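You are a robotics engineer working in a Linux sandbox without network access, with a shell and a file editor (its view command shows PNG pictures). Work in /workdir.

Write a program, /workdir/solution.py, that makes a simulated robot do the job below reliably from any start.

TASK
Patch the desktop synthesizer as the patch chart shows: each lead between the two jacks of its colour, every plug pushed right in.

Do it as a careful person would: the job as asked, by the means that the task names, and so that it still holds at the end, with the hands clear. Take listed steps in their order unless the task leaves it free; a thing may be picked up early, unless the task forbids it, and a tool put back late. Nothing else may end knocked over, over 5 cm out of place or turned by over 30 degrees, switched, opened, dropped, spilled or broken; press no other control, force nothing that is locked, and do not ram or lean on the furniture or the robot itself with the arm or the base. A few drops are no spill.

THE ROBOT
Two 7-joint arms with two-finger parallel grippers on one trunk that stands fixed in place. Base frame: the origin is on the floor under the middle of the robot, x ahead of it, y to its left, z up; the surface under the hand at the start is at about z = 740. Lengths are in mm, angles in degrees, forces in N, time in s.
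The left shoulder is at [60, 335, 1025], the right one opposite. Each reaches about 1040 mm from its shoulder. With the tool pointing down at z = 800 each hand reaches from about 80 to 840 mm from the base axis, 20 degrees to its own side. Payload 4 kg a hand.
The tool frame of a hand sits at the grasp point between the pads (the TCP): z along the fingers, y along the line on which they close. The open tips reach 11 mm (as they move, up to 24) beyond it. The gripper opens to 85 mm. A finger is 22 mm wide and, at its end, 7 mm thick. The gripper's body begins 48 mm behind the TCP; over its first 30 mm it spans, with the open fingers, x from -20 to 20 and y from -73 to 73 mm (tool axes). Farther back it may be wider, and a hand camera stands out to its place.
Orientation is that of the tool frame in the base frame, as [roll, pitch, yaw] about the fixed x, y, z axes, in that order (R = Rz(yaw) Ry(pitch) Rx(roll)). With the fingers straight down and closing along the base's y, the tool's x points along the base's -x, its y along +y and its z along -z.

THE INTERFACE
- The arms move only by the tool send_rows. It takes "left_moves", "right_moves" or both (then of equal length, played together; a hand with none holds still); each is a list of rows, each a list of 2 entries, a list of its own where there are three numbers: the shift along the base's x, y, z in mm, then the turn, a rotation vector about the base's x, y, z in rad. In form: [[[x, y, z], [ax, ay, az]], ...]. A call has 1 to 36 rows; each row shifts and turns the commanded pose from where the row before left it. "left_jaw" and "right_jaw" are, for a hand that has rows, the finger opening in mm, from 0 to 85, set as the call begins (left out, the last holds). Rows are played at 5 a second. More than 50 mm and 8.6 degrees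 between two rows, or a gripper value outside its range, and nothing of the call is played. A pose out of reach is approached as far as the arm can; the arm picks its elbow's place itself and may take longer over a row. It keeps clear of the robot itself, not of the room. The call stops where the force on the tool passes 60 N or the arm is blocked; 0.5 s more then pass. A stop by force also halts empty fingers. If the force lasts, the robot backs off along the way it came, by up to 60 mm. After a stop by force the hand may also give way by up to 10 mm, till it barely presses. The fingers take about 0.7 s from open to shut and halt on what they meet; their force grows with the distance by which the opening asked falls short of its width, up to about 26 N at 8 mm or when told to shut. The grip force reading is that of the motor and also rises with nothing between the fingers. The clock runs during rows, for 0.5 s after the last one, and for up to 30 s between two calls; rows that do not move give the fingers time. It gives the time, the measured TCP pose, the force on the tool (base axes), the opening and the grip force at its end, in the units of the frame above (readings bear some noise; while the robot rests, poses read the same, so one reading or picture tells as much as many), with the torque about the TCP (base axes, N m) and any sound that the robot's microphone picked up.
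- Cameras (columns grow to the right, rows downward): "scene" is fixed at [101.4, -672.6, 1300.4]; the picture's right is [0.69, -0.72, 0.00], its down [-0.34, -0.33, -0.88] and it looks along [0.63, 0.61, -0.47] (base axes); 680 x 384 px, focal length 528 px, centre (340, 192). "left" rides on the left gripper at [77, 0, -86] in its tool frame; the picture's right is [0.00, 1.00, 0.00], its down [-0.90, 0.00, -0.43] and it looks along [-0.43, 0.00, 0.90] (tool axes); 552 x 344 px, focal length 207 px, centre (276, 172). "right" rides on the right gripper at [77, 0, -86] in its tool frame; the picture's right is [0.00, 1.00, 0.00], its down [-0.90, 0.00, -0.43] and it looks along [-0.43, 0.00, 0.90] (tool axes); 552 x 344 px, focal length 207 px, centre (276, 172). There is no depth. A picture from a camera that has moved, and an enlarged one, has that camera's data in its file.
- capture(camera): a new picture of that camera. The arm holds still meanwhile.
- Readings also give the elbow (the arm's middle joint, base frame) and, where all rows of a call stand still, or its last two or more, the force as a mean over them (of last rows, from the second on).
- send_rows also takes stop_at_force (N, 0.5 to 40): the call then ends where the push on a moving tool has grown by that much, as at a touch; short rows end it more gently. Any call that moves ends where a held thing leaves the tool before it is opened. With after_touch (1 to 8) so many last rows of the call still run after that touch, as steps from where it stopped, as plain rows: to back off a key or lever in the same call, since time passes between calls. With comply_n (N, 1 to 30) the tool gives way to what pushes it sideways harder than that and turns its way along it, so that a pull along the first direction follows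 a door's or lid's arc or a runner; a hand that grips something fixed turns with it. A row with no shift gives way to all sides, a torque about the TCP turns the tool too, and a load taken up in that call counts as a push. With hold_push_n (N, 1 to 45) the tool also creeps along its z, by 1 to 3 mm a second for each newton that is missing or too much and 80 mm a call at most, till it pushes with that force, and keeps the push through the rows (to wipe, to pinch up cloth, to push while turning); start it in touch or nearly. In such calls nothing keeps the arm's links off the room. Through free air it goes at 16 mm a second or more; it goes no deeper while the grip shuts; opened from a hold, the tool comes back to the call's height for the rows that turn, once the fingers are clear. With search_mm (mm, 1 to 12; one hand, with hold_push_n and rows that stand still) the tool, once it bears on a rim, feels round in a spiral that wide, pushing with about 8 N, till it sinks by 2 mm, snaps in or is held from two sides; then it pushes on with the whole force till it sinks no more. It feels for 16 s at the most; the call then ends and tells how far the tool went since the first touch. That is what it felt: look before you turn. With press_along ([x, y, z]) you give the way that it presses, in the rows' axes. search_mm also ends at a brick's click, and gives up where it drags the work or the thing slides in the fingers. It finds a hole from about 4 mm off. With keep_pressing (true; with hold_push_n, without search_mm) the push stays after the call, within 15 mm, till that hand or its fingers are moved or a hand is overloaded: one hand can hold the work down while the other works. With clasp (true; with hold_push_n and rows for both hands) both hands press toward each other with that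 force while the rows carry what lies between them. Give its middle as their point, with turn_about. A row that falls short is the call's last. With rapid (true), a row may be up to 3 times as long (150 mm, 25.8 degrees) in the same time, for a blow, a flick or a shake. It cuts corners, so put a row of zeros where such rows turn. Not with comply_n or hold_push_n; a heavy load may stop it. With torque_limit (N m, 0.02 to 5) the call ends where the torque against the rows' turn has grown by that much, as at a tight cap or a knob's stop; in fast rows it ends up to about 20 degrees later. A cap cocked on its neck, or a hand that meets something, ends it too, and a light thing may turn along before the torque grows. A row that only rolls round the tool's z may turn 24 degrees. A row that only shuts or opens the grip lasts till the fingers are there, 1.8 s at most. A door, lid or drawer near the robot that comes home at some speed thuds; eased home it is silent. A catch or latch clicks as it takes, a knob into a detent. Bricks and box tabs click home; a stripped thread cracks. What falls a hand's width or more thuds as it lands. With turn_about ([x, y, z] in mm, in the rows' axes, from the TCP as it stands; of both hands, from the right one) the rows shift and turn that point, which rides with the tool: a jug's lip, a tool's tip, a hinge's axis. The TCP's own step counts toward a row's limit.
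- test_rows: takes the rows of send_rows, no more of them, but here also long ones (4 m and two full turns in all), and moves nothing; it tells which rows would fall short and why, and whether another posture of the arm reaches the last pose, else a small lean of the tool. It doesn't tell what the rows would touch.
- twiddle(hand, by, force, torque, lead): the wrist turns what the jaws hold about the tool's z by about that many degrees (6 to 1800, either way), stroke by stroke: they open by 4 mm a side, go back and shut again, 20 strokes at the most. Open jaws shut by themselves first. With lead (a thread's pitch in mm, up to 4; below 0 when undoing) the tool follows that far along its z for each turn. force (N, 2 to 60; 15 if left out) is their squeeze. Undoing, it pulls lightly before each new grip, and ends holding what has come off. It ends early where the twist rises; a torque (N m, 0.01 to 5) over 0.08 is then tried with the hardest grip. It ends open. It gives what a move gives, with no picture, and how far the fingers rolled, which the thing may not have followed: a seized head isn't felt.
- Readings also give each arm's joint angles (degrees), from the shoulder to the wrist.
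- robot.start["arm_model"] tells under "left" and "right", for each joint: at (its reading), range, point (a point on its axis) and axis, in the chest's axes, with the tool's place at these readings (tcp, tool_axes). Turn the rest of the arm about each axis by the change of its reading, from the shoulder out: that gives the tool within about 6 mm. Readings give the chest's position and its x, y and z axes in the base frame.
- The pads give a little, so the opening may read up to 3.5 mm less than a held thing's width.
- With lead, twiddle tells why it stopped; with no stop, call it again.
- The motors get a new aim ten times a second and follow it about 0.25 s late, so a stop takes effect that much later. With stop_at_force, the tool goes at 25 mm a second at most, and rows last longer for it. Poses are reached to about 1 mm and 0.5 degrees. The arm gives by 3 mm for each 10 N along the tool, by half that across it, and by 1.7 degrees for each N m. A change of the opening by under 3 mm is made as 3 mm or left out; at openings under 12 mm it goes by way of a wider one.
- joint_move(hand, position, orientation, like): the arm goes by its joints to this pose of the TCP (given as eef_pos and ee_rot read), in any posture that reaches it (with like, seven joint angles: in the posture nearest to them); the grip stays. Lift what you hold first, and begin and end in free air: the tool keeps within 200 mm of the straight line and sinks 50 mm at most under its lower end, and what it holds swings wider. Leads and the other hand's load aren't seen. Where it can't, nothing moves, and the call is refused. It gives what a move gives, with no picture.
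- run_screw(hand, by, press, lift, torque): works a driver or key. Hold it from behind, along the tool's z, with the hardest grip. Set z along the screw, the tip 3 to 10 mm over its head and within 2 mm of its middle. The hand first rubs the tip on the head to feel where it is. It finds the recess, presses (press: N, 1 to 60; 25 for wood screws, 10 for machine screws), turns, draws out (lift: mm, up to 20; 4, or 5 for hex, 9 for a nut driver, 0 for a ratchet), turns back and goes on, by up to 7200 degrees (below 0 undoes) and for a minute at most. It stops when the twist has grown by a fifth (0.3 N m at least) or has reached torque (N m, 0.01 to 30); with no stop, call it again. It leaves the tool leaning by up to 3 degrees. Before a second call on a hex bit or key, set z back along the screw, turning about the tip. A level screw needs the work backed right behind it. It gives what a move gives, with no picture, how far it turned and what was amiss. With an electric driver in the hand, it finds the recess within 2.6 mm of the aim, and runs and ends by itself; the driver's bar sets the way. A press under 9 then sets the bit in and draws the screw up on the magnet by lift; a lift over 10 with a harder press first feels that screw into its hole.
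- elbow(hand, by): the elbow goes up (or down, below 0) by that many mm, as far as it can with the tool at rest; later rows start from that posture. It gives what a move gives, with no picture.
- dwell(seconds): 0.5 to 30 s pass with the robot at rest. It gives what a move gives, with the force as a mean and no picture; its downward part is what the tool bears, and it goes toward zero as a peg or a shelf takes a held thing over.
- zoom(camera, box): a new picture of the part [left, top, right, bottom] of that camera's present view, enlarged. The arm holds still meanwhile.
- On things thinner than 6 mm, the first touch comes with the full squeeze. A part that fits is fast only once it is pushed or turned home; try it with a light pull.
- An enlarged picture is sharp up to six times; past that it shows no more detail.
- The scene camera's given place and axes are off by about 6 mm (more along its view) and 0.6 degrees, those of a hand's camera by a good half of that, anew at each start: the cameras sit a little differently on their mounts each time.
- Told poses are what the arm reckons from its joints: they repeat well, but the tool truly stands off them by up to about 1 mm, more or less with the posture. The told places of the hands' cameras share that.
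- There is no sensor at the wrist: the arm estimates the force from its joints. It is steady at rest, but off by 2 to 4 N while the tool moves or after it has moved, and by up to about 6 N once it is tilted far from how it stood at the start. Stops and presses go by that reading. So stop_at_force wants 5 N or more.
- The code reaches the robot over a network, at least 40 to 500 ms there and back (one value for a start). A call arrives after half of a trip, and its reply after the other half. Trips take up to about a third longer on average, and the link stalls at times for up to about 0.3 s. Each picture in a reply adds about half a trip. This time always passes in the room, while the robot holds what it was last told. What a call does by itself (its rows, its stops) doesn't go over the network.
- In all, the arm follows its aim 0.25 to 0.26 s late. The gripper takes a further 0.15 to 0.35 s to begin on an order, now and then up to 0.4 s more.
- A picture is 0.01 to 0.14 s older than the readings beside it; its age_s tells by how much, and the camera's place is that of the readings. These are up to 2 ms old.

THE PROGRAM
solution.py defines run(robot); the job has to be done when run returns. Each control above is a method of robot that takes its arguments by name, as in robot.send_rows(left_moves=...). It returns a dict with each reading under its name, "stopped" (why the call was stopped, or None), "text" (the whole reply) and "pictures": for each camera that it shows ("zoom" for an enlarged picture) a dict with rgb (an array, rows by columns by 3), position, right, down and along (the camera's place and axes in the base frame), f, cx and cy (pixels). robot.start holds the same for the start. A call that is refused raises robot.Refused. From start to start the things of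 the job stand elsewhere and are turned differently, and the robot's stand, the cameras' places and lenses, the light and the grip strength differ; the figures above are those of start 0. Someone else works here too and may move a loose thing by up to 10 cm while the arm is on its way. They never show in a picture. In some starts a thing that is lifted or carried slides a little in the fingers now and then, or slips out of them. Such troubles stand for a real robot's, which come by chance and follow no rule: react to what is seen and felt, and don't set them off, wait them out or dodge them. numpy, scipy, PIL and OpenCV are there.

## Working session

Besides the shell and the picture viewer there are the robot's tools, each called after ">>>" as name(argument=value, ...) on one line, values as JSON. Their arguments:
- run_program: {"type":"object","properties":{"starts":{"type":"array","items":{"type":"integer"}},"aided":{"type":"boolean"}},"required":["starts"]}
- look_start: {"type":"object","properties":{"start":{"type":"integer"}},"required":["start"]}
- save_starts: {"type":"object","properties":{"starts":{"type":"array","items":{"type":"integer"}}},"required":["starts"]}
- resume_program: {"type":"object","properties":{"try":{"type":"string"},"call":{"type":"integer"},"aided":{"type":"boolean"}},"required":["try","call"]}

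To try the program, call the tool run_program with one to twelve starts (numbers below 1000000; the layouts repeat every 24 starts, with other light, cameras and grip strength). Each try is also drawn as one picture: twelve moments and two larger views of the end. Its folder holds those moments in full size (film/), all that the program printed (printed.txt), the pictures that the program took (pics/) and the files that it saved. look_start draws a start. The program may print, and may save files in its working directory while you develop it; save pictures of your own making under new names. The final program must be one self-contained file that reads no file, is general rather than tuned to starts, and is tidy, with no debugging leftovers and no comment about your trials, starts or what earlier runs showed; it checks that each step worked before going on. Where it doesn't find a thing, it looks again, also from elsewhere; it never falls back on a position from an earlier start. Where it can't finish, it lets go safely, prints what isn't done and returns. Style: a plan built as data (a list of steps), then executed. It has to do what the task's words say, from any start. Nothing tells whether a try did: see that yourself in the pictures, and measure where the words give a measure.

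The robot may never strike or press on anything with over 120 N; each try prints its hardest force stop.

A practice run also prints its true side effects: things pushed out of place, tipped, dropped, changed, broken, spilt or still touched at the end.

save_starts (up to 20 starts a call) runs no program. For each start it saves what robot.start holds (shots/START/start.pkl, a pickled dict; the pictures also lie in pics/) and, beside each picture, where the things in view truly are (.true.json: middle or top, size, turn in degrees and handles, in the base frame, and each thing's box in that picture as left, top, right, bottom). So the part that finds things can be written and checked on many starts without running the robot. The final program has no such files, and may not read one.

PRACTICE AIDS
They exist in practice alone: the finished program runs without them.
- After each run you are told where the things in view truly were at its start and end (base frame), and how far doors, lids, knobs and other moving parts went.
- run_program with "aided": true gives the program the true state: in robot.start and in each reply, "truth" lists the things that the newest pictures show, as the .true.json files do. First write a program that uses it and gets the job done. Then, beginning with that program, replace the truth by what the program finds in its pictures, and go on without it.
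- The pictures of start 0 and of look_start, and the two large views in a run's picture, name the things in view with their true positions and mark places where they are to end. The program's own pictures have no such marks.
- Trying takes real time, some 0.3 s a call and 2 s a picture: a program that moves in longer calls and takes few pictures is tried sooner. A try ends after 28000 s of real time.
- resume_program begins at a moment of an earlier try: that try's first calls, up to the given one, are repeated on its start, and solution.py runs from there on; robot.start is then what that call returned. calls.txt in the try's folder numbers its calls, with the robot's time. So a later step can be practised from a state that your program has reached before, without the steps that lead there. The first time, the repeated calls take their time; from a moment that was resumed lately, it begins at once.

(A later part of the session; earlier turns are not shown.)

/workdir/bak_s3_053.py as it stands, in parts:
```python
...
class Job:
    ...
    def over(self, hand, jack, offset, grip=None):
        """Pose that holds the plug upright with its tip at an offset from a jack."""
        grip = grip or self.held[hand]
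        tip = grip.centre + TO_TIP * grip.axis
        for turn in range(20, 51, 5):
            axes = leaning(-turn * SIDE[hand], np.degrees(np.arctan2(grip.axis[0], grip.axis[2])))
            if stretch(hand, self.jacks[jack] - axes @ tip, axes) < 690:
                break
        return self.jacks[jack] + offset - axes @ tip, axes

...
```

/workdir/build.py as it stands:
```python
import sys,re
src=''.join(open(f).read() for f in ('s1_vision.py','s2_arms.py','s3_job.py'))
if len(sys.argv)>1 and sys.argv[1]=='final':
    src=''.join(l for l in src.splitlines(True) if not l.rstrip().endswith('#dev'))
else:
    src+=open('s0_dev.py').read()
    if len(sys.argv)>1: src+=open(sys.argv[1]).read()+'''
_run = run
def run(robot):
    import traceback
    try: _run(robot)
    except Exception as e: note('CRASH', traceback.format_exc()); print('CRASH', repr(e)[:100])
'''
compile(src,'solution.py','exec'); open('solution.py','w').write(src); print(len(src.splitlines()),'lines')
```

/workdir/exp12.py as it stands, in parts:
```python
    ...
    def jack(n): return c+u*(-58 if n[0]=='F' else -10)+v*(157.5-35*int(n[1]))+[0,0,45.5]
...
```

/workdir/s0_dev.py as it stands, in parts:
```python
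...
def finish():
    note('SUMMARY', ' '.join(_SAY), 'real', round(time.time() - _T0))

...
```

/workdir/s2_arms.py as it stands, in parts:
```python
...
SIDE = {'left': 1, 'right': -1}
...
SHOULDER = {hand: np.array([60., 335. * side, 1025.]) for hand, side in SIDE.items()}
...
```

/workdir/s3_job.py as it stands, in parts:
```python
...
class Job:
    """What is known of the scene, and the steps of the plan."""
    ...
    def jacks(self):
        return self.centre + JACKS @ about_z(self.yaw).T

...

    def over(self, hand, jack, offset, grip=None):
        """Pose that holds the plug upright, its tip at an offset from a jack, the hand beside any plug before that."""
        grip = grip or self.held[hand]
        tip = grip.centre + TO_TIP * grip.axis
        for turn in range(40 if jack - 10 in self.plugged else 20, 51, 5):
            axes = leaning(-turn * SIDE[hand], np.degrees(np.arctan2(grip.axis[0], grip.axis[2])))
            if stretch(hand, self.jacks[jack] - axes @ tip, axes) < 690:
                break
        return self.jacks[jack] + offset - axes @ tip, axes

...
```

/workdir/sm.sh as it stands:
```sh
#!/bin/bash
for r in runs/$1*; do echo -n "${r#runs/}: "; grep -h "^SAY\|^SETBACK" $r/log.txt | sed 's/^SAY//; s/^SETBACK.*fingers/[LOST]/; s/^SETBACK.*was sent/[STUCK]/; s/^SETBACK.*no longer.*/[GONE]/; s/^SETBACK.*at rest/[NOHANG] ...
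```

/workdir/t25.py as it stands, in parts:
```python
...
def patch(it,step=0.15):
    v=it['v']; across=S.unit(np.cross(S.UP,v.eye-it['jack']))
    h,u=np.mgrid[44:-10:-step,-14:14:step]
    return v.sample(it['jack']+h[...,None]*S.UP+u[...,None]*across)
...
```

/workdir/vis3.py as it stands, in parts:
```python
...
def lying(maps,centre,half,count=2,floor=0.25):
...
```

>>> run_program(starts=[320,315,329])

```text
start 320: the program ran to its end; ended at 49 s after 18 calls; force stops 0; side effects: none; picture: runs/056_start320/film.png
truly, at the start (base frame, mm): red synth lead middle [648.0, -126.0, 756.0]; red patch plug middle [634.0, -17.0, 760.0], turned 179.0 degrees; red patch plug middle [672.0, -18.0, 760.0], turned -3.0 degrees; blue synth lead middle [755.0, 563.0, 756.0]; blue patch plug middle [731.0, 455.0, 760.0], turned 175.0 degrees; blue patch plug middle [769.0, 454.0, 760.0], turned -1.0 degrees; yellow synth lead middle [800.0, -132.0, 756.0]; yellow patch plug middle [786.0, -24.0, 760.0], turned 179.0 degrees; yellow patch plug middle [824.0, -25.0, 760.0], turned -3.0 degrees; green synth lead middle [603.0, 569.0, 756.0]; green patch plug middle [579.0, 462.0, 760.0], turned 175.0 degrees; green patch plug middle [617.0, 460.0, 760.0], turned 0.0 degrees; orange synth lead middle [831.0, 559.0, 756.0]; orange patch plug middle [807.0, 452.0, 760.0], turned 176.0 degrees; orange patch plug middle [845.0, 450.0, 760.0], turned -1.0 degrees; purple synth lead middle [724.0, -129.0, 756.0]
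truly, at the end (base frame, mm): red synth lead middle [648.0, -126.0, 756.0]; red patch plug middle [634.0, -17.0, 760.0], turned 179.0 degrees; red patch plug middle [672.0, -18.0, 760.0], turned -3.0 degrees; blue synth lead middle [755.0, 563.0, 756.0]; blue patch plug middle [731.0, 455.0, 760.0], turned 175.0 degrees; blue patch plug middle [769.0, 454.0, 760.0], turned -1.0 degrees; yellow synth lead middle [800.0, -132.0, 756.0]; yellow patch plug middle [786.0, -24.0, 760.0], turned 179.0 degrees; yellow patch plug middle [824.0, -25.0, 760.0], turned -3.0 degrees; green synth lead middle [603.0, 569.0, 756.0]; green patch plug middle [579.0, 462.0, 760.0], turned 175.0 degrees; green patch plug middle [617.0, 460.0, 760.0], turned 0.0 degrees; orange synth lead middle [831.0, 559.0, 756.0]; orange patch plug middle [807.0, 452.0, 760.0], turned 176.0 degrees; orange patch plug middle [845.0, 450.0, 760.0], turned -1.0 degrees; purple synth lead middle [724.0, -129.0, 756.0]

start 315: the program ran to its end; ended at 60 s after 18 calls; force stops 0; side effects: none; picture: runs/056_start315/film.png
truly, at the start (base frame, mm): red synth lead middle [644.0, -258.0, 756.0]; red patch plug middle [626.0, -150.0, 760.0], turned -179.0 degrees; red patch plug middle [664.0, -150.0, 760.0], turned -1.0 degrees; blue synth lead middle [724.0, 434.0, 756.0]; blue patch plug middle [704.0, 326.0, 760.0], turned 177.0 degrees; blue patch plug middle [742.0, 326.0, 760.0], turned 1.0 degrees; yellow synth lead middle [797.0, -259.0, 756.0]; yellow patch plug middle [778.0, -151.0, 760.0], turned -179.0 degrees; yellow patch plug middle [816.0, -151.0, 760.0], turned -1.0 degrees; green synth lead middle [572.0, 435.0, 756.0]; green patch plug middle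 [552.0, 327.0, 760.0], turned 177.0 degrees; green patch plug middle [590.0, 326.0, 760.0], turned 2.0 degrees; orange synth lead middle [800.0, 434.0, 756.0]; orange patch plug middle [780.0, 325.0, 760.0], turned 178.0 degrees; orange patch plug middle [818.0, 325.0, 760.0], turned 2.0 degrees; purple synth lead middle [721.0, -259.0, 756.0]
truly, at the end (base frame, mm): red synth lead middle [644.0, -258.0, 756.0]; red patch plug middle [626.0, -150.0, 760.0], turned -179.0 degrees; red patch plug middle [664.0, -150.0, 760.0], turned -1.0 degrees; blue synth lead middle [724.0, 434.0, 756.0]; blue patch plug middle [704.0, 326.0, 760.0], turned 177.0 degrees; blue patch plug middle [742.0, 326.0, 760.0], turned 1.0 degrees; yellow synth lead middle [797.0, -259.0, 756.0]; yellow patch plug middle [778.0, -151.0, 760.0], turned -179.0 degrees; yellow patch plug middle [816.0, -151.0, 760.0], turned -1.0 degrees; green synth lead middle [572.0, 435.0, 756.0]; green patch plug middle [552.0, 327.0, 760.0], turned 177.0 degrees; green patch plug middle [590.0, 326.0, 760.0], turned 2.0 degrees; orange synth lead middle [800.0, 434.0, 756.0]; orange patch plug middle [780.0, 325.0, 760.0], turned 178.0 degrees; orange patch plug middle [818.0, 325.0, 760.0], turned 2.0 degrees; purple synth lead middle [721.0, -259.0, 756.0]

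start 329: the program ran to its end; ended at 49 s after 17 calls; force stops 0; side effects: none; picture: runs/056_start329/film.png
truly, at the start (base frame, mm): red synth lead middle [643.0, -230.0, 756.0]; red patch plug middle [628.0, -121.0, 760.0], turned 179.0 degrees; red patch plug middle [666.0, -122.0, 760.0], turned -3.0 degrees; blue synth lead middle [744.0, 460.0, 756.0]; blue patch plug middle [721.0, 352.0, 760.0], turned 176.0 degrees; blue patch plug middle [759.0, 351.0, 760.0], turned -1.0 degrees; yellow synth lead middle [795.0, -235.0, 756.0]; yellow patch plug middle [780.0, -126.0, 760.0], turned 179.0 degrees; yellow patch plug middle [818.0, -128.0, 760.0], turned -3.0 degrees; green synth lead middle [592.0, 465.0, 756.0]; green patch plug middle [569.0, 358.0, 760.0], turned 175.0 degrees; green patch plug middle [607.0, 356.0, 760.0], turned 0.0 degrees; orange synth lead middle [820.0, 457.0, 756.0]; orange patch plug middle [797.0, 350.0, 760.0], turned 176.0 degrees; orange patch plug middle [835.0, 348.0, 760.0], turned 0.0 degrees; purple synth lead middle [719.0, -232.0, 756.0]
truly, at the end (base frame, mm): red synth lead middle [643.0, -230.0, 756.0]; red patch plug middle [628.0, -121.0, 760.0], turned 179.0 degrees; red patch plug middle [666.0, -122.0, 760.0], turned -3.0 degrees; blue synth lead middle [744.0, 460.0, 756.0]; blue patch plug middle [721.0, 352.0, 760.0], turned 176.0 degrees; blue patch plug middle [759.0, 351.0, 760.0], turned -1.0 degrees; yellow synth lead middle [795.0, -235.0, 756.0]; yellow patch plug middle [780.0, -126.0, 760.0], turned 179.0 degrees; yellow patch plug middle [818.0, -128.0, 760.0], turned -3.0 degrees; green synth lead middle [592.0, 465.0, 756.0]; green patch plug middle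 [569.0, 358.0, 760.0], turned 175.0 degrees; green patch plug middle [607.0, 356.0, 760.0], turned 0.0 degrees; orange synth lead middle [820.0, 457.0, 756.0]; orange patch plug middle [797.0, 350.0, 760.0], turned 176.0 degrees; orange patch plug middle [835.0, 348.0, 760.0], turned 0.0 degrees; purple synth lead middle [719.0, -232.0, 756.0]
```

```bash
cd /workdir; for s in 320 315; do sed -n '/=====/,$p' runs/056_start$s/log.txt | cut -c1-330 | sed 's/F \[[^]]*\] w [0-9.]*//; s/R [0-9.]* //'; done
```

```text
===== 40
   t 20.7 r [512.0, 116.2, 1224.0] [179.8, 34.7, -155.3]  q [38, 25, -28, 54, 32, 74, 144]
   t 20.7 l [540.3, 402.9, 1020.2] [-180.0, 24.9, -180.0]  q [-66, 44, -96, 104, 61, 65, 137]
   t 23.9 l [564.6, 128.9, 952.4] [-179.8, 35.0, 128.1]  q [-37, 61, -92, 107, 74, 51, 159]
   t 26.2 l [637.7, 304.9, 1024.3] [-179.8, 25.1, 155.0]  q [-45, 54, -92, 85, 62, 70, 162]
   t 26.2 r [626.9, 145.3, 1024.7] [-180.0, 25.2, -154.9]  q [34, 48, -26, 47, 31, 66, 150]
   t 28.4 r [617.1, 231.9, 1040.6] [180.0, 31.7, -158.1]  q [45, 54, -21, 34, 36, 69, 142]
   t 28.4 l [652.3, 395.4, 1039.0] [180.0, 30.9, 146.0]  q [-45, 81, -130, 81, 90, 100, 175]
   !! None ['left hand out of reach, approached as far as the arm can: row 4 (row 4: joint 7 at its end (1 is at the shoulder); short by 11.0 mm and 1.0 degrees)']
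STUCK right
   t 30.9 r [540.5, -138.1, 1019.6] [-179.7, 25.3, -179.9]  q [15, 17, -18, 99, 26, 46, 134]
   t 31.7 l [653.9, 395.0, 1038.0] [180.0, 31.0, 146.0]  q [-43, 83, -134, 80, 93, 103, 175]
   !! None ['left hand out of reach, approached as far as the arm can: row 1 (row 1: joint 7 at its end (1 is at the shoulder); short by 12.0 mm and 1.0 degrees)']
STUCK left
   t 33.6 l [539.3, 402.7, 1019.7] [-179.8, 25.2, -179.9]  q [-56, 69, -120, 105, 82, 97, 125]
===== 30
   t 36.1 r [511.8, 115.2, 1223.5] [179.7, 34.7, -155.4]  q [37, 25, -28, 54, 32, 74, 144]
   t 36.1 l [540.4, 401.8, 1019.9] [179.8, 24.7, 179.9]  q [-55, 68, -120, 104, 82, 98, 125]
   t 39.2 l [564.1, 129.1, 952.3] [-179.8, 35.0, 128.1]  q [-30, 83, -116, 107, 91, 82, 153]
   t 41.5 l [637.3, 305.3, 1024.8] [-179.7, 25.0, 155.2]  q [-38, 73, -117, 85, 85, 95, 153]
   t 41.5 r [626.2, 145.0, 1024.8] [180.0, 25.1, -155.0]  q [34, 48, -25, 47, 30, 66, 150]
   t 43.3 r [621.6, 269.2, 1022.7] [-179.8, 34.5, -159.8]  q [50, 59, -18, 26, 37, 69, 139]
   t 43.3 l [662.2, 434.3, 1042.8] [179.9, 33.8, 150.7]  q [-48, 83, -132, 80, 93, 99, 175]
   !! None ['left hand out of reach, approached as far as the arm can: row 6 (row 6: joint 7 at its end (1 is at the shoulder); short by 17.0 mm and 1.0 degrees)']
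STUCK right
   t 46.1 r [540.4, -138.9, 1020.6] [-180.0, 25.2, -179.5]  q [13, 16, -19, 99, 25, 46, 135]
   t 46.8 l [664.8, 434.8, 1039.5] [179.7, 33.7, 150.7]  q [-49, 82, -130, 80, 91, 96, 176]
   !! None ['left hand out of reach, approached as far as the arm can: row 1 (row 1: joint 7 at its end (1 is at the shoulder); short by 9.0 mm and 0.0 degrees)']
STUCK left
   t 48.6 l [539.8, 401.7, 1019.2] [179.9, 25.5, -179.9]  q [-57, 66, -117, 105, 80, 93, 125]
===== 40
   t 21.4 r [493.8, -18.9, 1224.5] [-179.5, 35.2, -154.8]  q [-9, 16, -68, 76, 34, 69, 146]
   t 21.4 l [540.4, 321.7, 1020.2] [-179.8, 25.2, -180.0]  q [-42, 16, -53, 106, 24, 41, 158]
   t 24.7 l [546.5, -5.1, 951.2] [-179.8, 35.1, 128.3]  q [-13, 43, -66, 102, 61, 32, 152]
   t 27.3 l [614.3, 166.4, 1025.4] [-179.9, 24.8, 155.2]  q [-25, 38, -68, 87, 45, 56, 155]
   t 27.3 r [614.6, 5.7, 1024.7] [179.9, 25.1, -155.0]  q [5, 41, -56, 73, 48, 62, 143]
   t 30.4 r [612.4, 135.4, 858.5] [-179.9, 35.0, -160.1]  q [28, 53, -34, 79, 74, 41, 102]
   t 30.4 l [663.5, 315.5, 970.6] [179.7, 35.1, 139.8]  q [-48, 78, -109, 90, 81, 74, 174]
   t 33.6 r [540.1, -219.3, 1019.9] [179.6, 25.1, 180.0]  q [-26, 20, -56, 103, 37, 47, 133]
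   t 36.4 l [662.2, 250.9, 858.0] [179.7, 35.0, 139.8]  q [-41, 93, -108, 100, 101, 75, 162]
   t 39.1 l [540.3, 322.3, 1020.0] [180.0, 25.2, 179.8]  q [-46, 64, -116, 106, 81, 96, 114]
===== 30
   t 41.7 r [493.3, -18.2, 1225.2] [-179.9, 35.1, -154.9]  q [-9, 16, -68, 75, 34, 68, 146]
   t 41.7 l [540.5, 321.5, 1020.4] [180.0, 25.0, -179.7]  q [-45, 64, -116, 106, 81, 96, 113]
   t 45.0 l [547.0, -4.7, 951.4] [-179.8, 34.9, 127.9]  q [-13, 78, -108, 102, 96, 78, 140]
   t 47.7 l [613.7, 166.2, 1025.8] [179.8, 25.0, 155.1]  q [-24, 68, -111, 88, 85, 93, 136]
   t 47.7 r [614.1, 5.7, 1024.8] [-179.8, 25.0, -154.9]  q [5, 41, -55, 73, 48, 61, 143]
   t 50.9 r [612.7, 134.4, 857.6] [179.9, 34.7, -160.0]  q [28, 53, -35, 79, 74, 41, 103]
   t 50.9 l [662.1, 313.3, 969.9] [-179.9, 34.8, 150.1]  q [-44, 83, -117, 95, 93, 83, 158]
   t 54.0 r [540.1, -218.4, 1020.9] [179.6, 25.3, 179.9]  q [-24, 19, -54, 103, 36, 47, 134]
   t 56.8 l [662.0, 249.6, 857.9] [-179.7, 35.2, 150.1]  q [-40, 92, -107, 103, 107, 77, 147]
   t 59.4 l [539.9, 321.5, 1019.7] [179.9, 24.9, 179.7]  q [-45, 65, -117, 106, 81, 97, 114]
```

View /workdir/v/a.png

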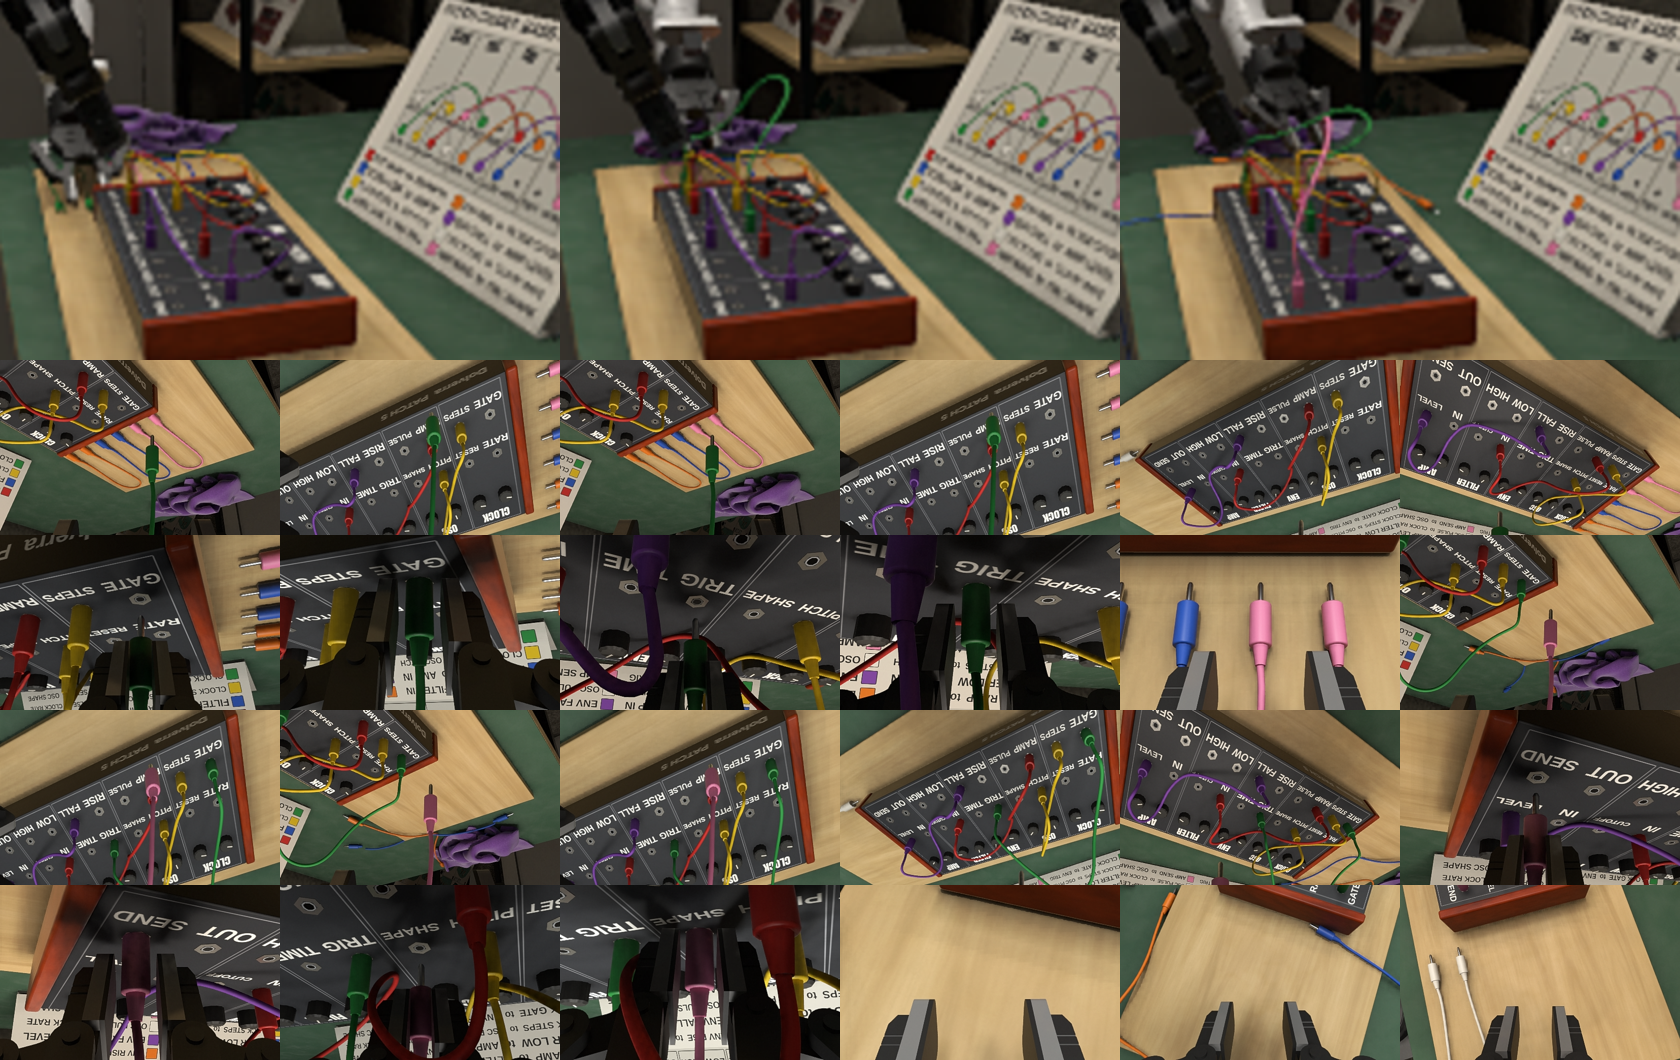

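```bash
cd /workdir && python3 - <<'E'
s=open('s3_job.py').read()
def rep(a,b):
    global s
    assert s.count(a)==1,(s.count(a),a)
    s=s.replace(a,b)
rep('''        """Pose that holds the plug upright, its tip at an offset from a jack, the hand beside any plug before that."""
''','''        """Pose that holds the plug upright with its tip at an offset from a jack."""
''')
rep('''        for turn in range(40 if jack - 10 in self.plugged else 20, 51, 5):
''','''        for turn in range(self.least_turn(hand, jack), 51, 5):
''')
rep('''    def over(self, hand, jack, offset, grip=None):
''','''    def least_turn(self, hand, jack):
        """A hand first tries to come in beside a plug that stands before its jack, as far as its wrist turns."""
        if jack - 10 not in self.plugged or self.setbacks[self.lead]:
            return 20
        inward = SIDE[hand] * (SHOULDER[hand] - self.jacks[jack])[1]
        return int(np.interp(inward, (25, 130), (20, 40)))

    def over(self, hand, jack, offset, grip=None):
''')
open('s3_job.py','w').write(s)
E
cat > e63.py <<'E'

_fl = Job.find_leads
def _f(self):
    _fl(self)
    self.patch = {c: self.patch[c] for c in ('green', 'white')}
    self.lying = {c: self.lying[c] for c in self.patch}
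Job.find_leads = _f
Job.turn_of = lambda self, colour: (not (self.held and colour == self.lead), colour)
Job.inspect = lambda self: None
_cp = checkpoint
def checkpoint(job, plan):
    if time.time() - _T0 > 480: finish(); raise RuntimeError('short limit')
    _cp(job, plan)
E
python3 build.py e63.py
```

```text
1423 lines
```

>>> run_program(starts=[320,329,315,290,298,296])

```text
start 320: the program ran to its end; ended at 186 s after 98 calls; force stops 0; side effects: none; picture: runs/057_start320/film.png
truly, at the start (base frame, mm): red synth lead middle [648.0, -126.0, 756.0]; red patch plug middle [634.0, -17.0, 760.0], turned 179.0 degrees; red patch plug middle [672.0, -18.0, 760.0], turned -3.0 degrees; blue synth lead middle [755.0, 563.0, 756.0]; blue patch plug middle [731.0, 455.0, 760.0], turned 175.0 degrees; blue patch plug middle [769.0, 454.0, 760.0], turned -1.0 degrees; yellow synth lead middle [800.0, -132.0, 756.0]; yellow patch plug middle [786.0, -24.0, 760.0], turned 179.0 degrees; yellow patch plug middle [824.0, -25.0, 760.0], turned -3.0 degrees; green synth lead middle [603.0, 569.0, 756.0]; green patch plug middle [579.0, 462.0, 760.0], turned 175.0 degrees; green patch plug middle [617.0, 460.0, 760.0], turned 0.0 degrees; orange synth lead middle [831.0, 559.0, 756.0]; orange patch plug middle [807.0, 452.0, 760.0], turned 176.0 degrees; orange patch plug middle [845.0, 450.0, 760.0], turned -1.0 degrees; purple synth lead middle [724.0, -129.0, 756.0]
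truly, at the end (base frame, mm): red synth lead middle [648.0, -126.0, 756.0]; red patch plug middle [634.0, -17.0, 760.0], turned 178.0 degrees; red patch plug middle [672.0, -18.0, 760.0], turned -3.0 degrees; blue synth lead middle [755.0, 563.0, 756.0]; blue patch plug middle [731.0, 455.0, 760.0], turned 177.0 degrees; blue patch plug middle [769.0, 454.0, 760.0], turned -2.0 degrees; yellow synth lead middle [800.0, -132.0, 756.0]; yellow patch plug middle [786.0, -24.0, 760.0], turned 178.0 degrees; yellow patch plug middle [824.0, -25.0, 760.0], turned -3.0 degrees; green synth lead middle [710.0, 325.0, 828.0]; green patch plug middle [648.0, 379.0, 809.0], turned -21.0 degrees; green patch plug middle [690.0, 237.0, 809.0], turned -178.0 degrees; orange synth lead middle [831.0, 559.0, 756.0]; orange patch plug middle [807.0, 452.0, 760.0], turned 177.0 degrees; orange patch plug middle [845.0, 450.0, 760.0], turned -2.0 degrees; purple synth lead middle [724.0, -129.0, 756.0]
All leads are patched.

start 329: the program ran to its end; ended at 123 s after 55 calls; force stops 0; side effects: patch blue a on the floor; patch blue b on the floor; patch pink a on the floor; patch pink b on the floor; patch green b is still touched; picture: runs/057_start329/film.png
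truly, at the start (base frame, mm): red synth lead middle [643.0, -230.0, 756.0]; red patch plug middle [628.0, -121.0, 760.0], turned 179.0 degrees; red patch plug middle [666.0, -122.0, 760.0], turned -3.0 degrees; blue synth lead middle [744.0, 460.0, 756.0]; blue patch plug middle [721.0, 352.0, 760.0], turned 176.0 degrees; blue patch plug middle [759.0, 351.0, 760.0], turned -1.0 degrees; yellow synth lead middle [795.0, -235.0, 756.0]; yellow patch plug middle [780.0, -126.0, 760.0], turned 179.0 degrees; yellow patch plug middle [818.0, -128.0, 760.0], turned -3.0 degrees; green synth lead middle [592.0, 465.0, 756.0]; green patch plug middle [569.0, 358.0, 760.0], turned 175.0 degrees; green patch plug middle [607.0, 356.0, 760.0], turned 0.0 degrees; orange synth lead middle [820.0, 457.0, 756.0]; orange patch plug middle [797.0, 350.0, 760.0], turned 176.0 degrees; orange patch plug middle [835.0, 348.0, 760.0], turned 0.0 degrees; purple synth lead middle [719.0, -232.0, 756.0]
truly, at the end (base frame, mm): red synth lead middle [643.0, -230.0, 756.0]; red patch plug middle [628.0, -121.0, 760.0], turned 178.0 degrees; red patch plug middle [666.0, -122.0, 760.0], turned -5.0 degrees; blue synth lead middle [463.0, 717.0, 7.0]; blue patch plug middle [618.0, 602.0, 7.0], turned 56.0 degrees; blue patch plug middle [294.0, 813.0, 6.0], turned 62.0 degrees; yellow synth lead middle [795.0, -235.0, 756.0]; yellow patch plug middle [780.0, -126.0, 760.0], turned 178.0 degrees; yellow patch plug middle [818.0, -128.0, 760.0], turned -4.0 degrees; green synth lead middle [688.0, 191.0, 918.0]; green patch plug middle [639.0, 274.0, 809.0], turned -43.0 degrees; green patch plug middle [682.0, 103.0, 948.0], turned -148.0 degrees; orange synth lead middle [738.0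, 494.0, 755.0]; orange patch plug middle [767.0, 327.0, 760.0], turned 17.0 degrees; orange patch plug middle [820.0, 643.0, 747.0], turned -156.0 degrees; purple synth lead middle [719.0, -232.0, 756.0]
CRASH RuntimeError('short limit')

start 315: the program ran to its end; ended at 108 s after 51 calls; force stops 0; side effects: patch pink a on the floor; patch pink b on the floor; patch green b is still touched; picture: runs/057_start315/film.png
truly, at the start (base frame, mm): red synth lead middle [644.0, -258.0, 756.0]; red patch plug middle [626.0, -150.0, 760.0], turned -179.0 degrees; red patch plug middle [664.0, -150.0, 760.0], turned -1.0 degrees; blue synth lead middle [724.0, 434.0, 756.0]; blue patch plug middle [704.0, 326.0, 760.0], turned 177.0 degrees; blue patch plug middle [742.0, 326.0, 760.0], turned 1.0 degrees; yellow synth lead middle [797.0, -259.0, 756.0]; yellow patch plug middle [778.0, -151.0, 760.0], turned -179.0 degrees; yellow patch plug middle [816.0, -151.0, 760.0], turned -1.0 degrees; green synth lead middle [572.0, 435.0, 756.0]; green patch plug middle [552.0, 327.0, 760.0], turned 177.0 degrees; green patch plug middle [590.0, 326.0, 760.0], turned 2.0 degrees; orange synth lead middle [800.0, 434.0, 756.0]; orange patch plug middle [780.0, 325.0, 760.0], turned 178.0 degrees; orange patch plug middle [818.0, 325.0, 760.0], turned 2.0 degrees; purple synth lead middle [721.0, -259.0, 756.0]
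truly, at the end (base frame, mm): red synth lead middle [644.0, -258.0, 756.0]; red patch plug middle [626.0, -150.0, 760.0], turned -178.0 degrees; red patch plug middle [664.0, -150.0, 760.0], turned -2.0 degrees; blue synth lead middle [510.0, 527.0, 686.0]; blue patch plug middle [490.0, 529.0, 522.0], turned 93.0 degrees; blue patch plug middle [650.0, 531.0, 746.0], turned 94.0 degrees; yellow synth lead middle [797.0, -259.0, 756.0]; yellow patch plug middle [778.0, -151.0, 760.0], turned -178.0 degrees; yellow patch plug middle [816.0, -151.0, 760.0], turned -2.0 degrees; green synth lead middle [680.0, 167.0, 919.0]; green patch plug middle [625.0, 246.0, 809.0], turned -19.0 degrees; green patch plug middle [673.0, 76.0, 946.0], turned -180.0 degrees; orange synth lead middle [810.0, 542.0, 758.0]; orange patch plug middle [851.0, 365.0, 751.0], turned 58.0 degrees; orange patch plug middle [838.0, 721.0, 748.0], turned -108.0 degrees; purple synth lead middle [721.0, -259.0, 756.0]
CRASH RuntimeError('short limit')

start 290: the program ran to its end; ended at 234 s after 105 calls; force stops 0; side effects: none; picture: runs/057_start290/film.png
truly, at the start (base frame, mm): red synth lead middle [651.0, -215.0, 756.0]; red patch plug middle [635.0, -106.0, 760.0], turned 180.0 degrees; red patch plug middle [673.0, -107.0, 760.0], turned -2.0 degrees; blue synth lead middle [748.0, 475.0, 756.0]; blue patch plug middle [726.0, 368.0, 760.0], turned 176.0 degrees; blue patch plug middle [764.0, 367.0, 760.0], turned 0.0 degrees; yellow synth lead middle [803.0, -219.0, 756.0]; yellow patch plug middle [787.0, -110.0, 760.0], turned 180.0 degrees; yellow patch plug middle [825.0, -112.0, 760.0], turned -3.0 degrees; green synth lead middle [596.0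, 480.0, 756.0]; green patch plug middle [574.0, 372.0, 760.0], turned 176.0 degrees; green patch plug middle [612.0, 371.0, 760.0], turned 1.0 degrees; orange synth lead middle [824.0, 473.0, 756.0]; orange patch plug middle [802.0, 365.0, 760.0], turned 177.0 degrees; orange patch plug middle [840.0, 364.0, 760.0], turned 0.0 degrees; purple synth lead middle [727.0, -217.0, 756.0]
truly, at the end (base frame, mm): red synth lead middle [651.0, -215.0, 756.0]; red patch plug middle [635.0, -106.0, 760.0], turned 178.0 degrees; red patch plug middle [673.0, -107.0, 760.0], turned -2.0 degrees; blue synth lead middle [748.0, 475.0, 756.0]; blue patch plug middle [726.0, 368.0, 760.0], turned 178.0 degrees; blue patch plug middle [764.0, 367.0, 760.0], turned -1.0 degrees; yellow synth lead middle [803.0, -219.0, 756.0]; yellow patch plug middle [787.0, -110.0, 760.0], turned -180.0 degrees; yellow patch plug middle [825.0, -112.0, 760.0], turned -4.0 degrees; green synth lead middle [700.0, 230.0, 850.0]; green patch plug middle [688.0, 148.0, 809.0], turned -177.0 degrees; green patch plug middle [644.0, 290.0, 809.0], turned -23.0 degrees; orange synth lead middle [824.0, 473.0, 756.0]; orange patch plug middle [802.0, 365.0, 760.0], turned 178.0 degrees; orange patch plug middle [840.0, 364.0, 760.0], turned -1.0 degrees; purple synth lead middle [727.0, -217.0, 756.0]
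CRASH RuntimeError('short limit')

start 298: the program ran to its end; ended at 178 s after 101 calls; force stops 0; side effects: none; picture: runs/057_start298/film.png
truly, at the start (base frame, mm): red synth lead middle [658.0, -226.0, 756.0]; red patch plug middle [638.0, -118.0, 760.0], turned -178.0 degrees; red patch plug middle [676.0, -118.0, 760.0], turned 0.0 degrees; blue synth lead middle [727.0, 467.0, 756.0]; blue patch plug middle [709.0, 358.0, 760.0], turned 178.0 degrees; blue patch plug middle [747.0, 359.0, 760.0], turned 2.0 degrees; yellow synth lead middle [810.0, -225.0, 756.0]; yellow patch plug middle [790.0, -117.0, 760.0], turned -178.0 degrees; yellow patch plug middle [828.0, -116.0, 760.0], turned 0.0 degrees; green synth lead middle [575.0, 465.0, 756.0]; green patch plug middle [557.0, 357.0, 760.0], turned 178.0 degrees; green patch plug middle [595.0, 357.0, 760.0], turned 3.0 degrees; orange synth lead middle [803.0, 468.0, 756.0]; orange patch plug middle [785.0, 359.0, 760.0], turned 179.0 degrees; orange patch plug middle [823.0, 360.0, 760.0], turned 3.0 degrees; purple synth lead middle [734.0, -226.0, 756.0]
truly, at the end (base frame, mm): red synth lead middle [658.0, -226.0, 756.0]; red patch plug middle [638.0, -118.0, 760.0], turned -179.0 degrees; red patch plug middle [676.0, -118.0, 760.0], turned -1.0 degrees; blue synth lead middle [727.0, 467.0, 756.0]; blue patch plug middle [709.0, 358.0, 760.0], turned 180.0 degrees; blue patch plug middle [747.0, 359.0, 760.0], turned 2.0 degrees; yellow synth lead middle [810.0, -225.0, 756.0]; yellow patch plug middle [790.0, -117.0, 760.0], turned -179.0 degrees; yellow patch plug middle [828.0, -116.0, 760.0], turned -2.0 degrees; green synth lead middle [693.0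, 229.0, 826.0]; green patch plug middle [630.0, 277.0, 809.0], turned -23.0 degrees; green patch plug middle [680.0, 138.0, 809.0], turned 177.0 degrees; orange synth lead middle [803.0, 468.0, 756.0]; orange patch plug middle [785.0, 359.0, 760.0], turned 179.0 degrees; orange patch plug middle [823.0, 360.0, 760.0], turned 1.0 degrees; purple synth lead middle [734.0, -226.0, 756.0]
All leads are patched.

start 296: the program ran to its end; ended at 121 s after 61 calls; force stops 0; side effects: none; picture: runs/057_start296/film.png
truly, at the start (base frame, mm): red synth lead middle [648.0, -126.0, 756.0]; red patch plug middle [634.0, -17.0, 760.0], turned 179.0 degrees; red patch plug middle [672.0, -18.0, 760.0], turned -3.0 degrees; blue synth lead middle [755.0, 563.0, 756.0]; blue patch plug middle [731.0, 455.0, 760.0], turned 175.0 degrees; blue patch plug middle [769.0, 454.0, 760.0], turned -1.0 degrees; yellow synth lead middle [800.0, -132.0, 756.0]; yellow patch plug middle [786.0, -24.0, 760.0], turned 179.0 degrees; yellow patch plug middle [824.0, -25.0, 760.0], turned -3.0 degrees; green synth lead middle [603.0, 569.0, 756.0]; green patch plug middle [579.0, 462.0, 760.0], turned 175.0 degrees; green patch plug middle [617.0, 460.0, 760.0], turned 0.0 degrees; orange synth lead middle [831.0, 559.0, 756.0]; orange patch plug middle [807.0, 452.0, 760.0], turned 176.0 degrees; orange patch plug middle [845.0, 450.0, 760.0], turned -1.0 degrees; purple synth lead middle [724.0, -129.0, 756.0]
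truly, at the end (base frame, mm): red synth lead middle [648.0, -126.0, 756.0]; red patch plug middle [634.0, -17.0, 760.0], turned -180.0 degrees; red patch plug middle [672.0, -18.0, 760.0], turned -5.0 degrees; blue synth lead middle [827.0, 661.0, 746.0]; blue patch plug middle [648.0, 713.0, 747.0], turned -96.0 degrees; blue patch plug middle [954.0, 548.0, 746.0], turned -167.0 degrees; yellow synth lead middle [800.0, -132.0, 756.0]; yellow patch plug middle [786.0, -24.0, 760.0], turned 179.0 degrees; yellow patch plug middle [824.0, -25.0, 760.0], turned -7.0 degrees; green synth lead middle [711.0, 324.0, 840.0]; green patch plug middle [648.0, 379.0, 809.0], turned -23.0 degrees; green patch plug middle [690.0, 237.0, 809.0], turned 164.0 degrees; orange synth lead middle [890.0, 727.0, 743.0]; orange patch plug middle [777.0, 684.0, 750.0], turned 165.0 degrees; orange patch plug middle [881.0, 602.0, 746.0], turned -11.0 degrees; purple synth lead middle [724.0, -129.0, 756.0]
CRASH RuntimeError('short limit')
```

```bash
cd /workdir; ./sm.sh 057; grep -h "out of reach" runs/057*/log.txt | cut -c1-200; for r in runs/057*; do echo $r $(sed -n '/===== plug_in white 3/,$p' $r/log.txt | grep " l \[" | sed 's/.*, \(-\?[0-9]*\)\]$/\1/' | tr '\n' ' '); done
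```

```text
057_start290:  grl <-3 0.6> -1 6 pS2 h0.3 grr <-0 0.4> 8 pS2 h-0.5 whr <-2 0.0?> 8 pS3 h-0.4 whl <-2 1.4> 8 pS2 h1.2 RE px5 px0 h0.9 

057_start296:  grl <-1 1.0> 8 px7 pS-2 h-0.3 grr <-0 -1.0> 9 pS2 h-0.3 

057_start298:  grl <0 2.0> 9 pS3 h-0.5 grr <0 -0.4> 9 pS3 h-0.7 whr <0 0.0> 10 pS3 h-0.5 whl <-9 2.8> 1 1 5 px7 pS-1 h0.6 

057_start315:  grl <0 1.2> 10 pS3 h-0.6 THUD 

057_start320:  grl <-1 1.4> 10 pS2 h-0.6 grr <0 0.6> 7 px2 pS-4 h-0.2 whr <-2 0.8?> 9 pS1 h0.3 whl <-0 0.8> 8 pS2 h-0.1 

057_start329:  grl <-0 0.8> 2 THUD 1 7 pS-4 THUD h-0.5 

runs/057_start290 167 144 140 139 139 140 140 139 139 140 140 140 157 142
runs/057_start296
runs/057_start298 167 142 141 141 138 142 140 139 139 140 140 157 139
runs/057_start315
runs/057_start320 170 150 148 148 148 147 157 138
runs/057_start329
```

```bash
cd /workdir && grep -h "^pick green" runs/057*/log.txt | cut -c1-75; echo; grep -h "^pick green" runs/053_start{290,291,296,298}/log.txt | cut -c1-75; python3 build.py final && diff final_055.py solution.py; cp solution.py final_058.py; python3 -c "import solution"
```

```text
pick green left (False, 35.0) Plug(centre=array([612.07, 372.53, 760.75]), 
pick green left (False, 35.0) Plug(centre=array([578.24, 463.51, 760.12]), 
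pick green left (False, 35.0) Plug(centre=array([555.88, 358.33, 760.08]), 
pick green left (False, 35.0) Plug(centre=array([551.15, 327.66, 759.68]), 
pick green left (False, 35.0) Plug(centre=array([578.99, 463.92, 760.91]), 
pick green left (False, 35.0) Plug(centre=array([567.98, 358.78, 759.9 ]), 

pick green left (False, 35.0) Plug(centre=array([612.26, 372.6 , 761.08]), 
pick green left (False, 35.0) Plug(centre=array([590.36, 327.43, 760.37]), 
pick green left (False, 35.0) Plug(centre=array([616.39, 461.7 , 759.82]), 
pick green left (False, 35.0) Plug(centre=array([594.22, 359.11, 760.07]), 
1307 lines
968a969,975
>     def least_turn(self, hand, jack):
>         """A hand first tries to come in beside a plug that stands before its jack, as far as its wrist turns."""
>         if jack - 10 not in self.plugged or self.setbacks[self.lead]:
>             return 20
>         inward = SIDE[hand] * (SHOULDER[hand] - self.jacks[jack])[1]
>         return int(np.interp(inward, (25, 130), (20, 40)))
> 
970c977
<         """Pose that holds the plug upright, its tip at an offset from a jack, the hand beside any plug before that."""
---
>         """Pose that holds the plug upright with its tip at an offset from a jack."""
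973c980
<         for turn in range(40 if jack - 10 in self.plugged else 20, 51, 5):
---
>         for turn in range(self.least_turn(hand, jack), 51, 5):
```

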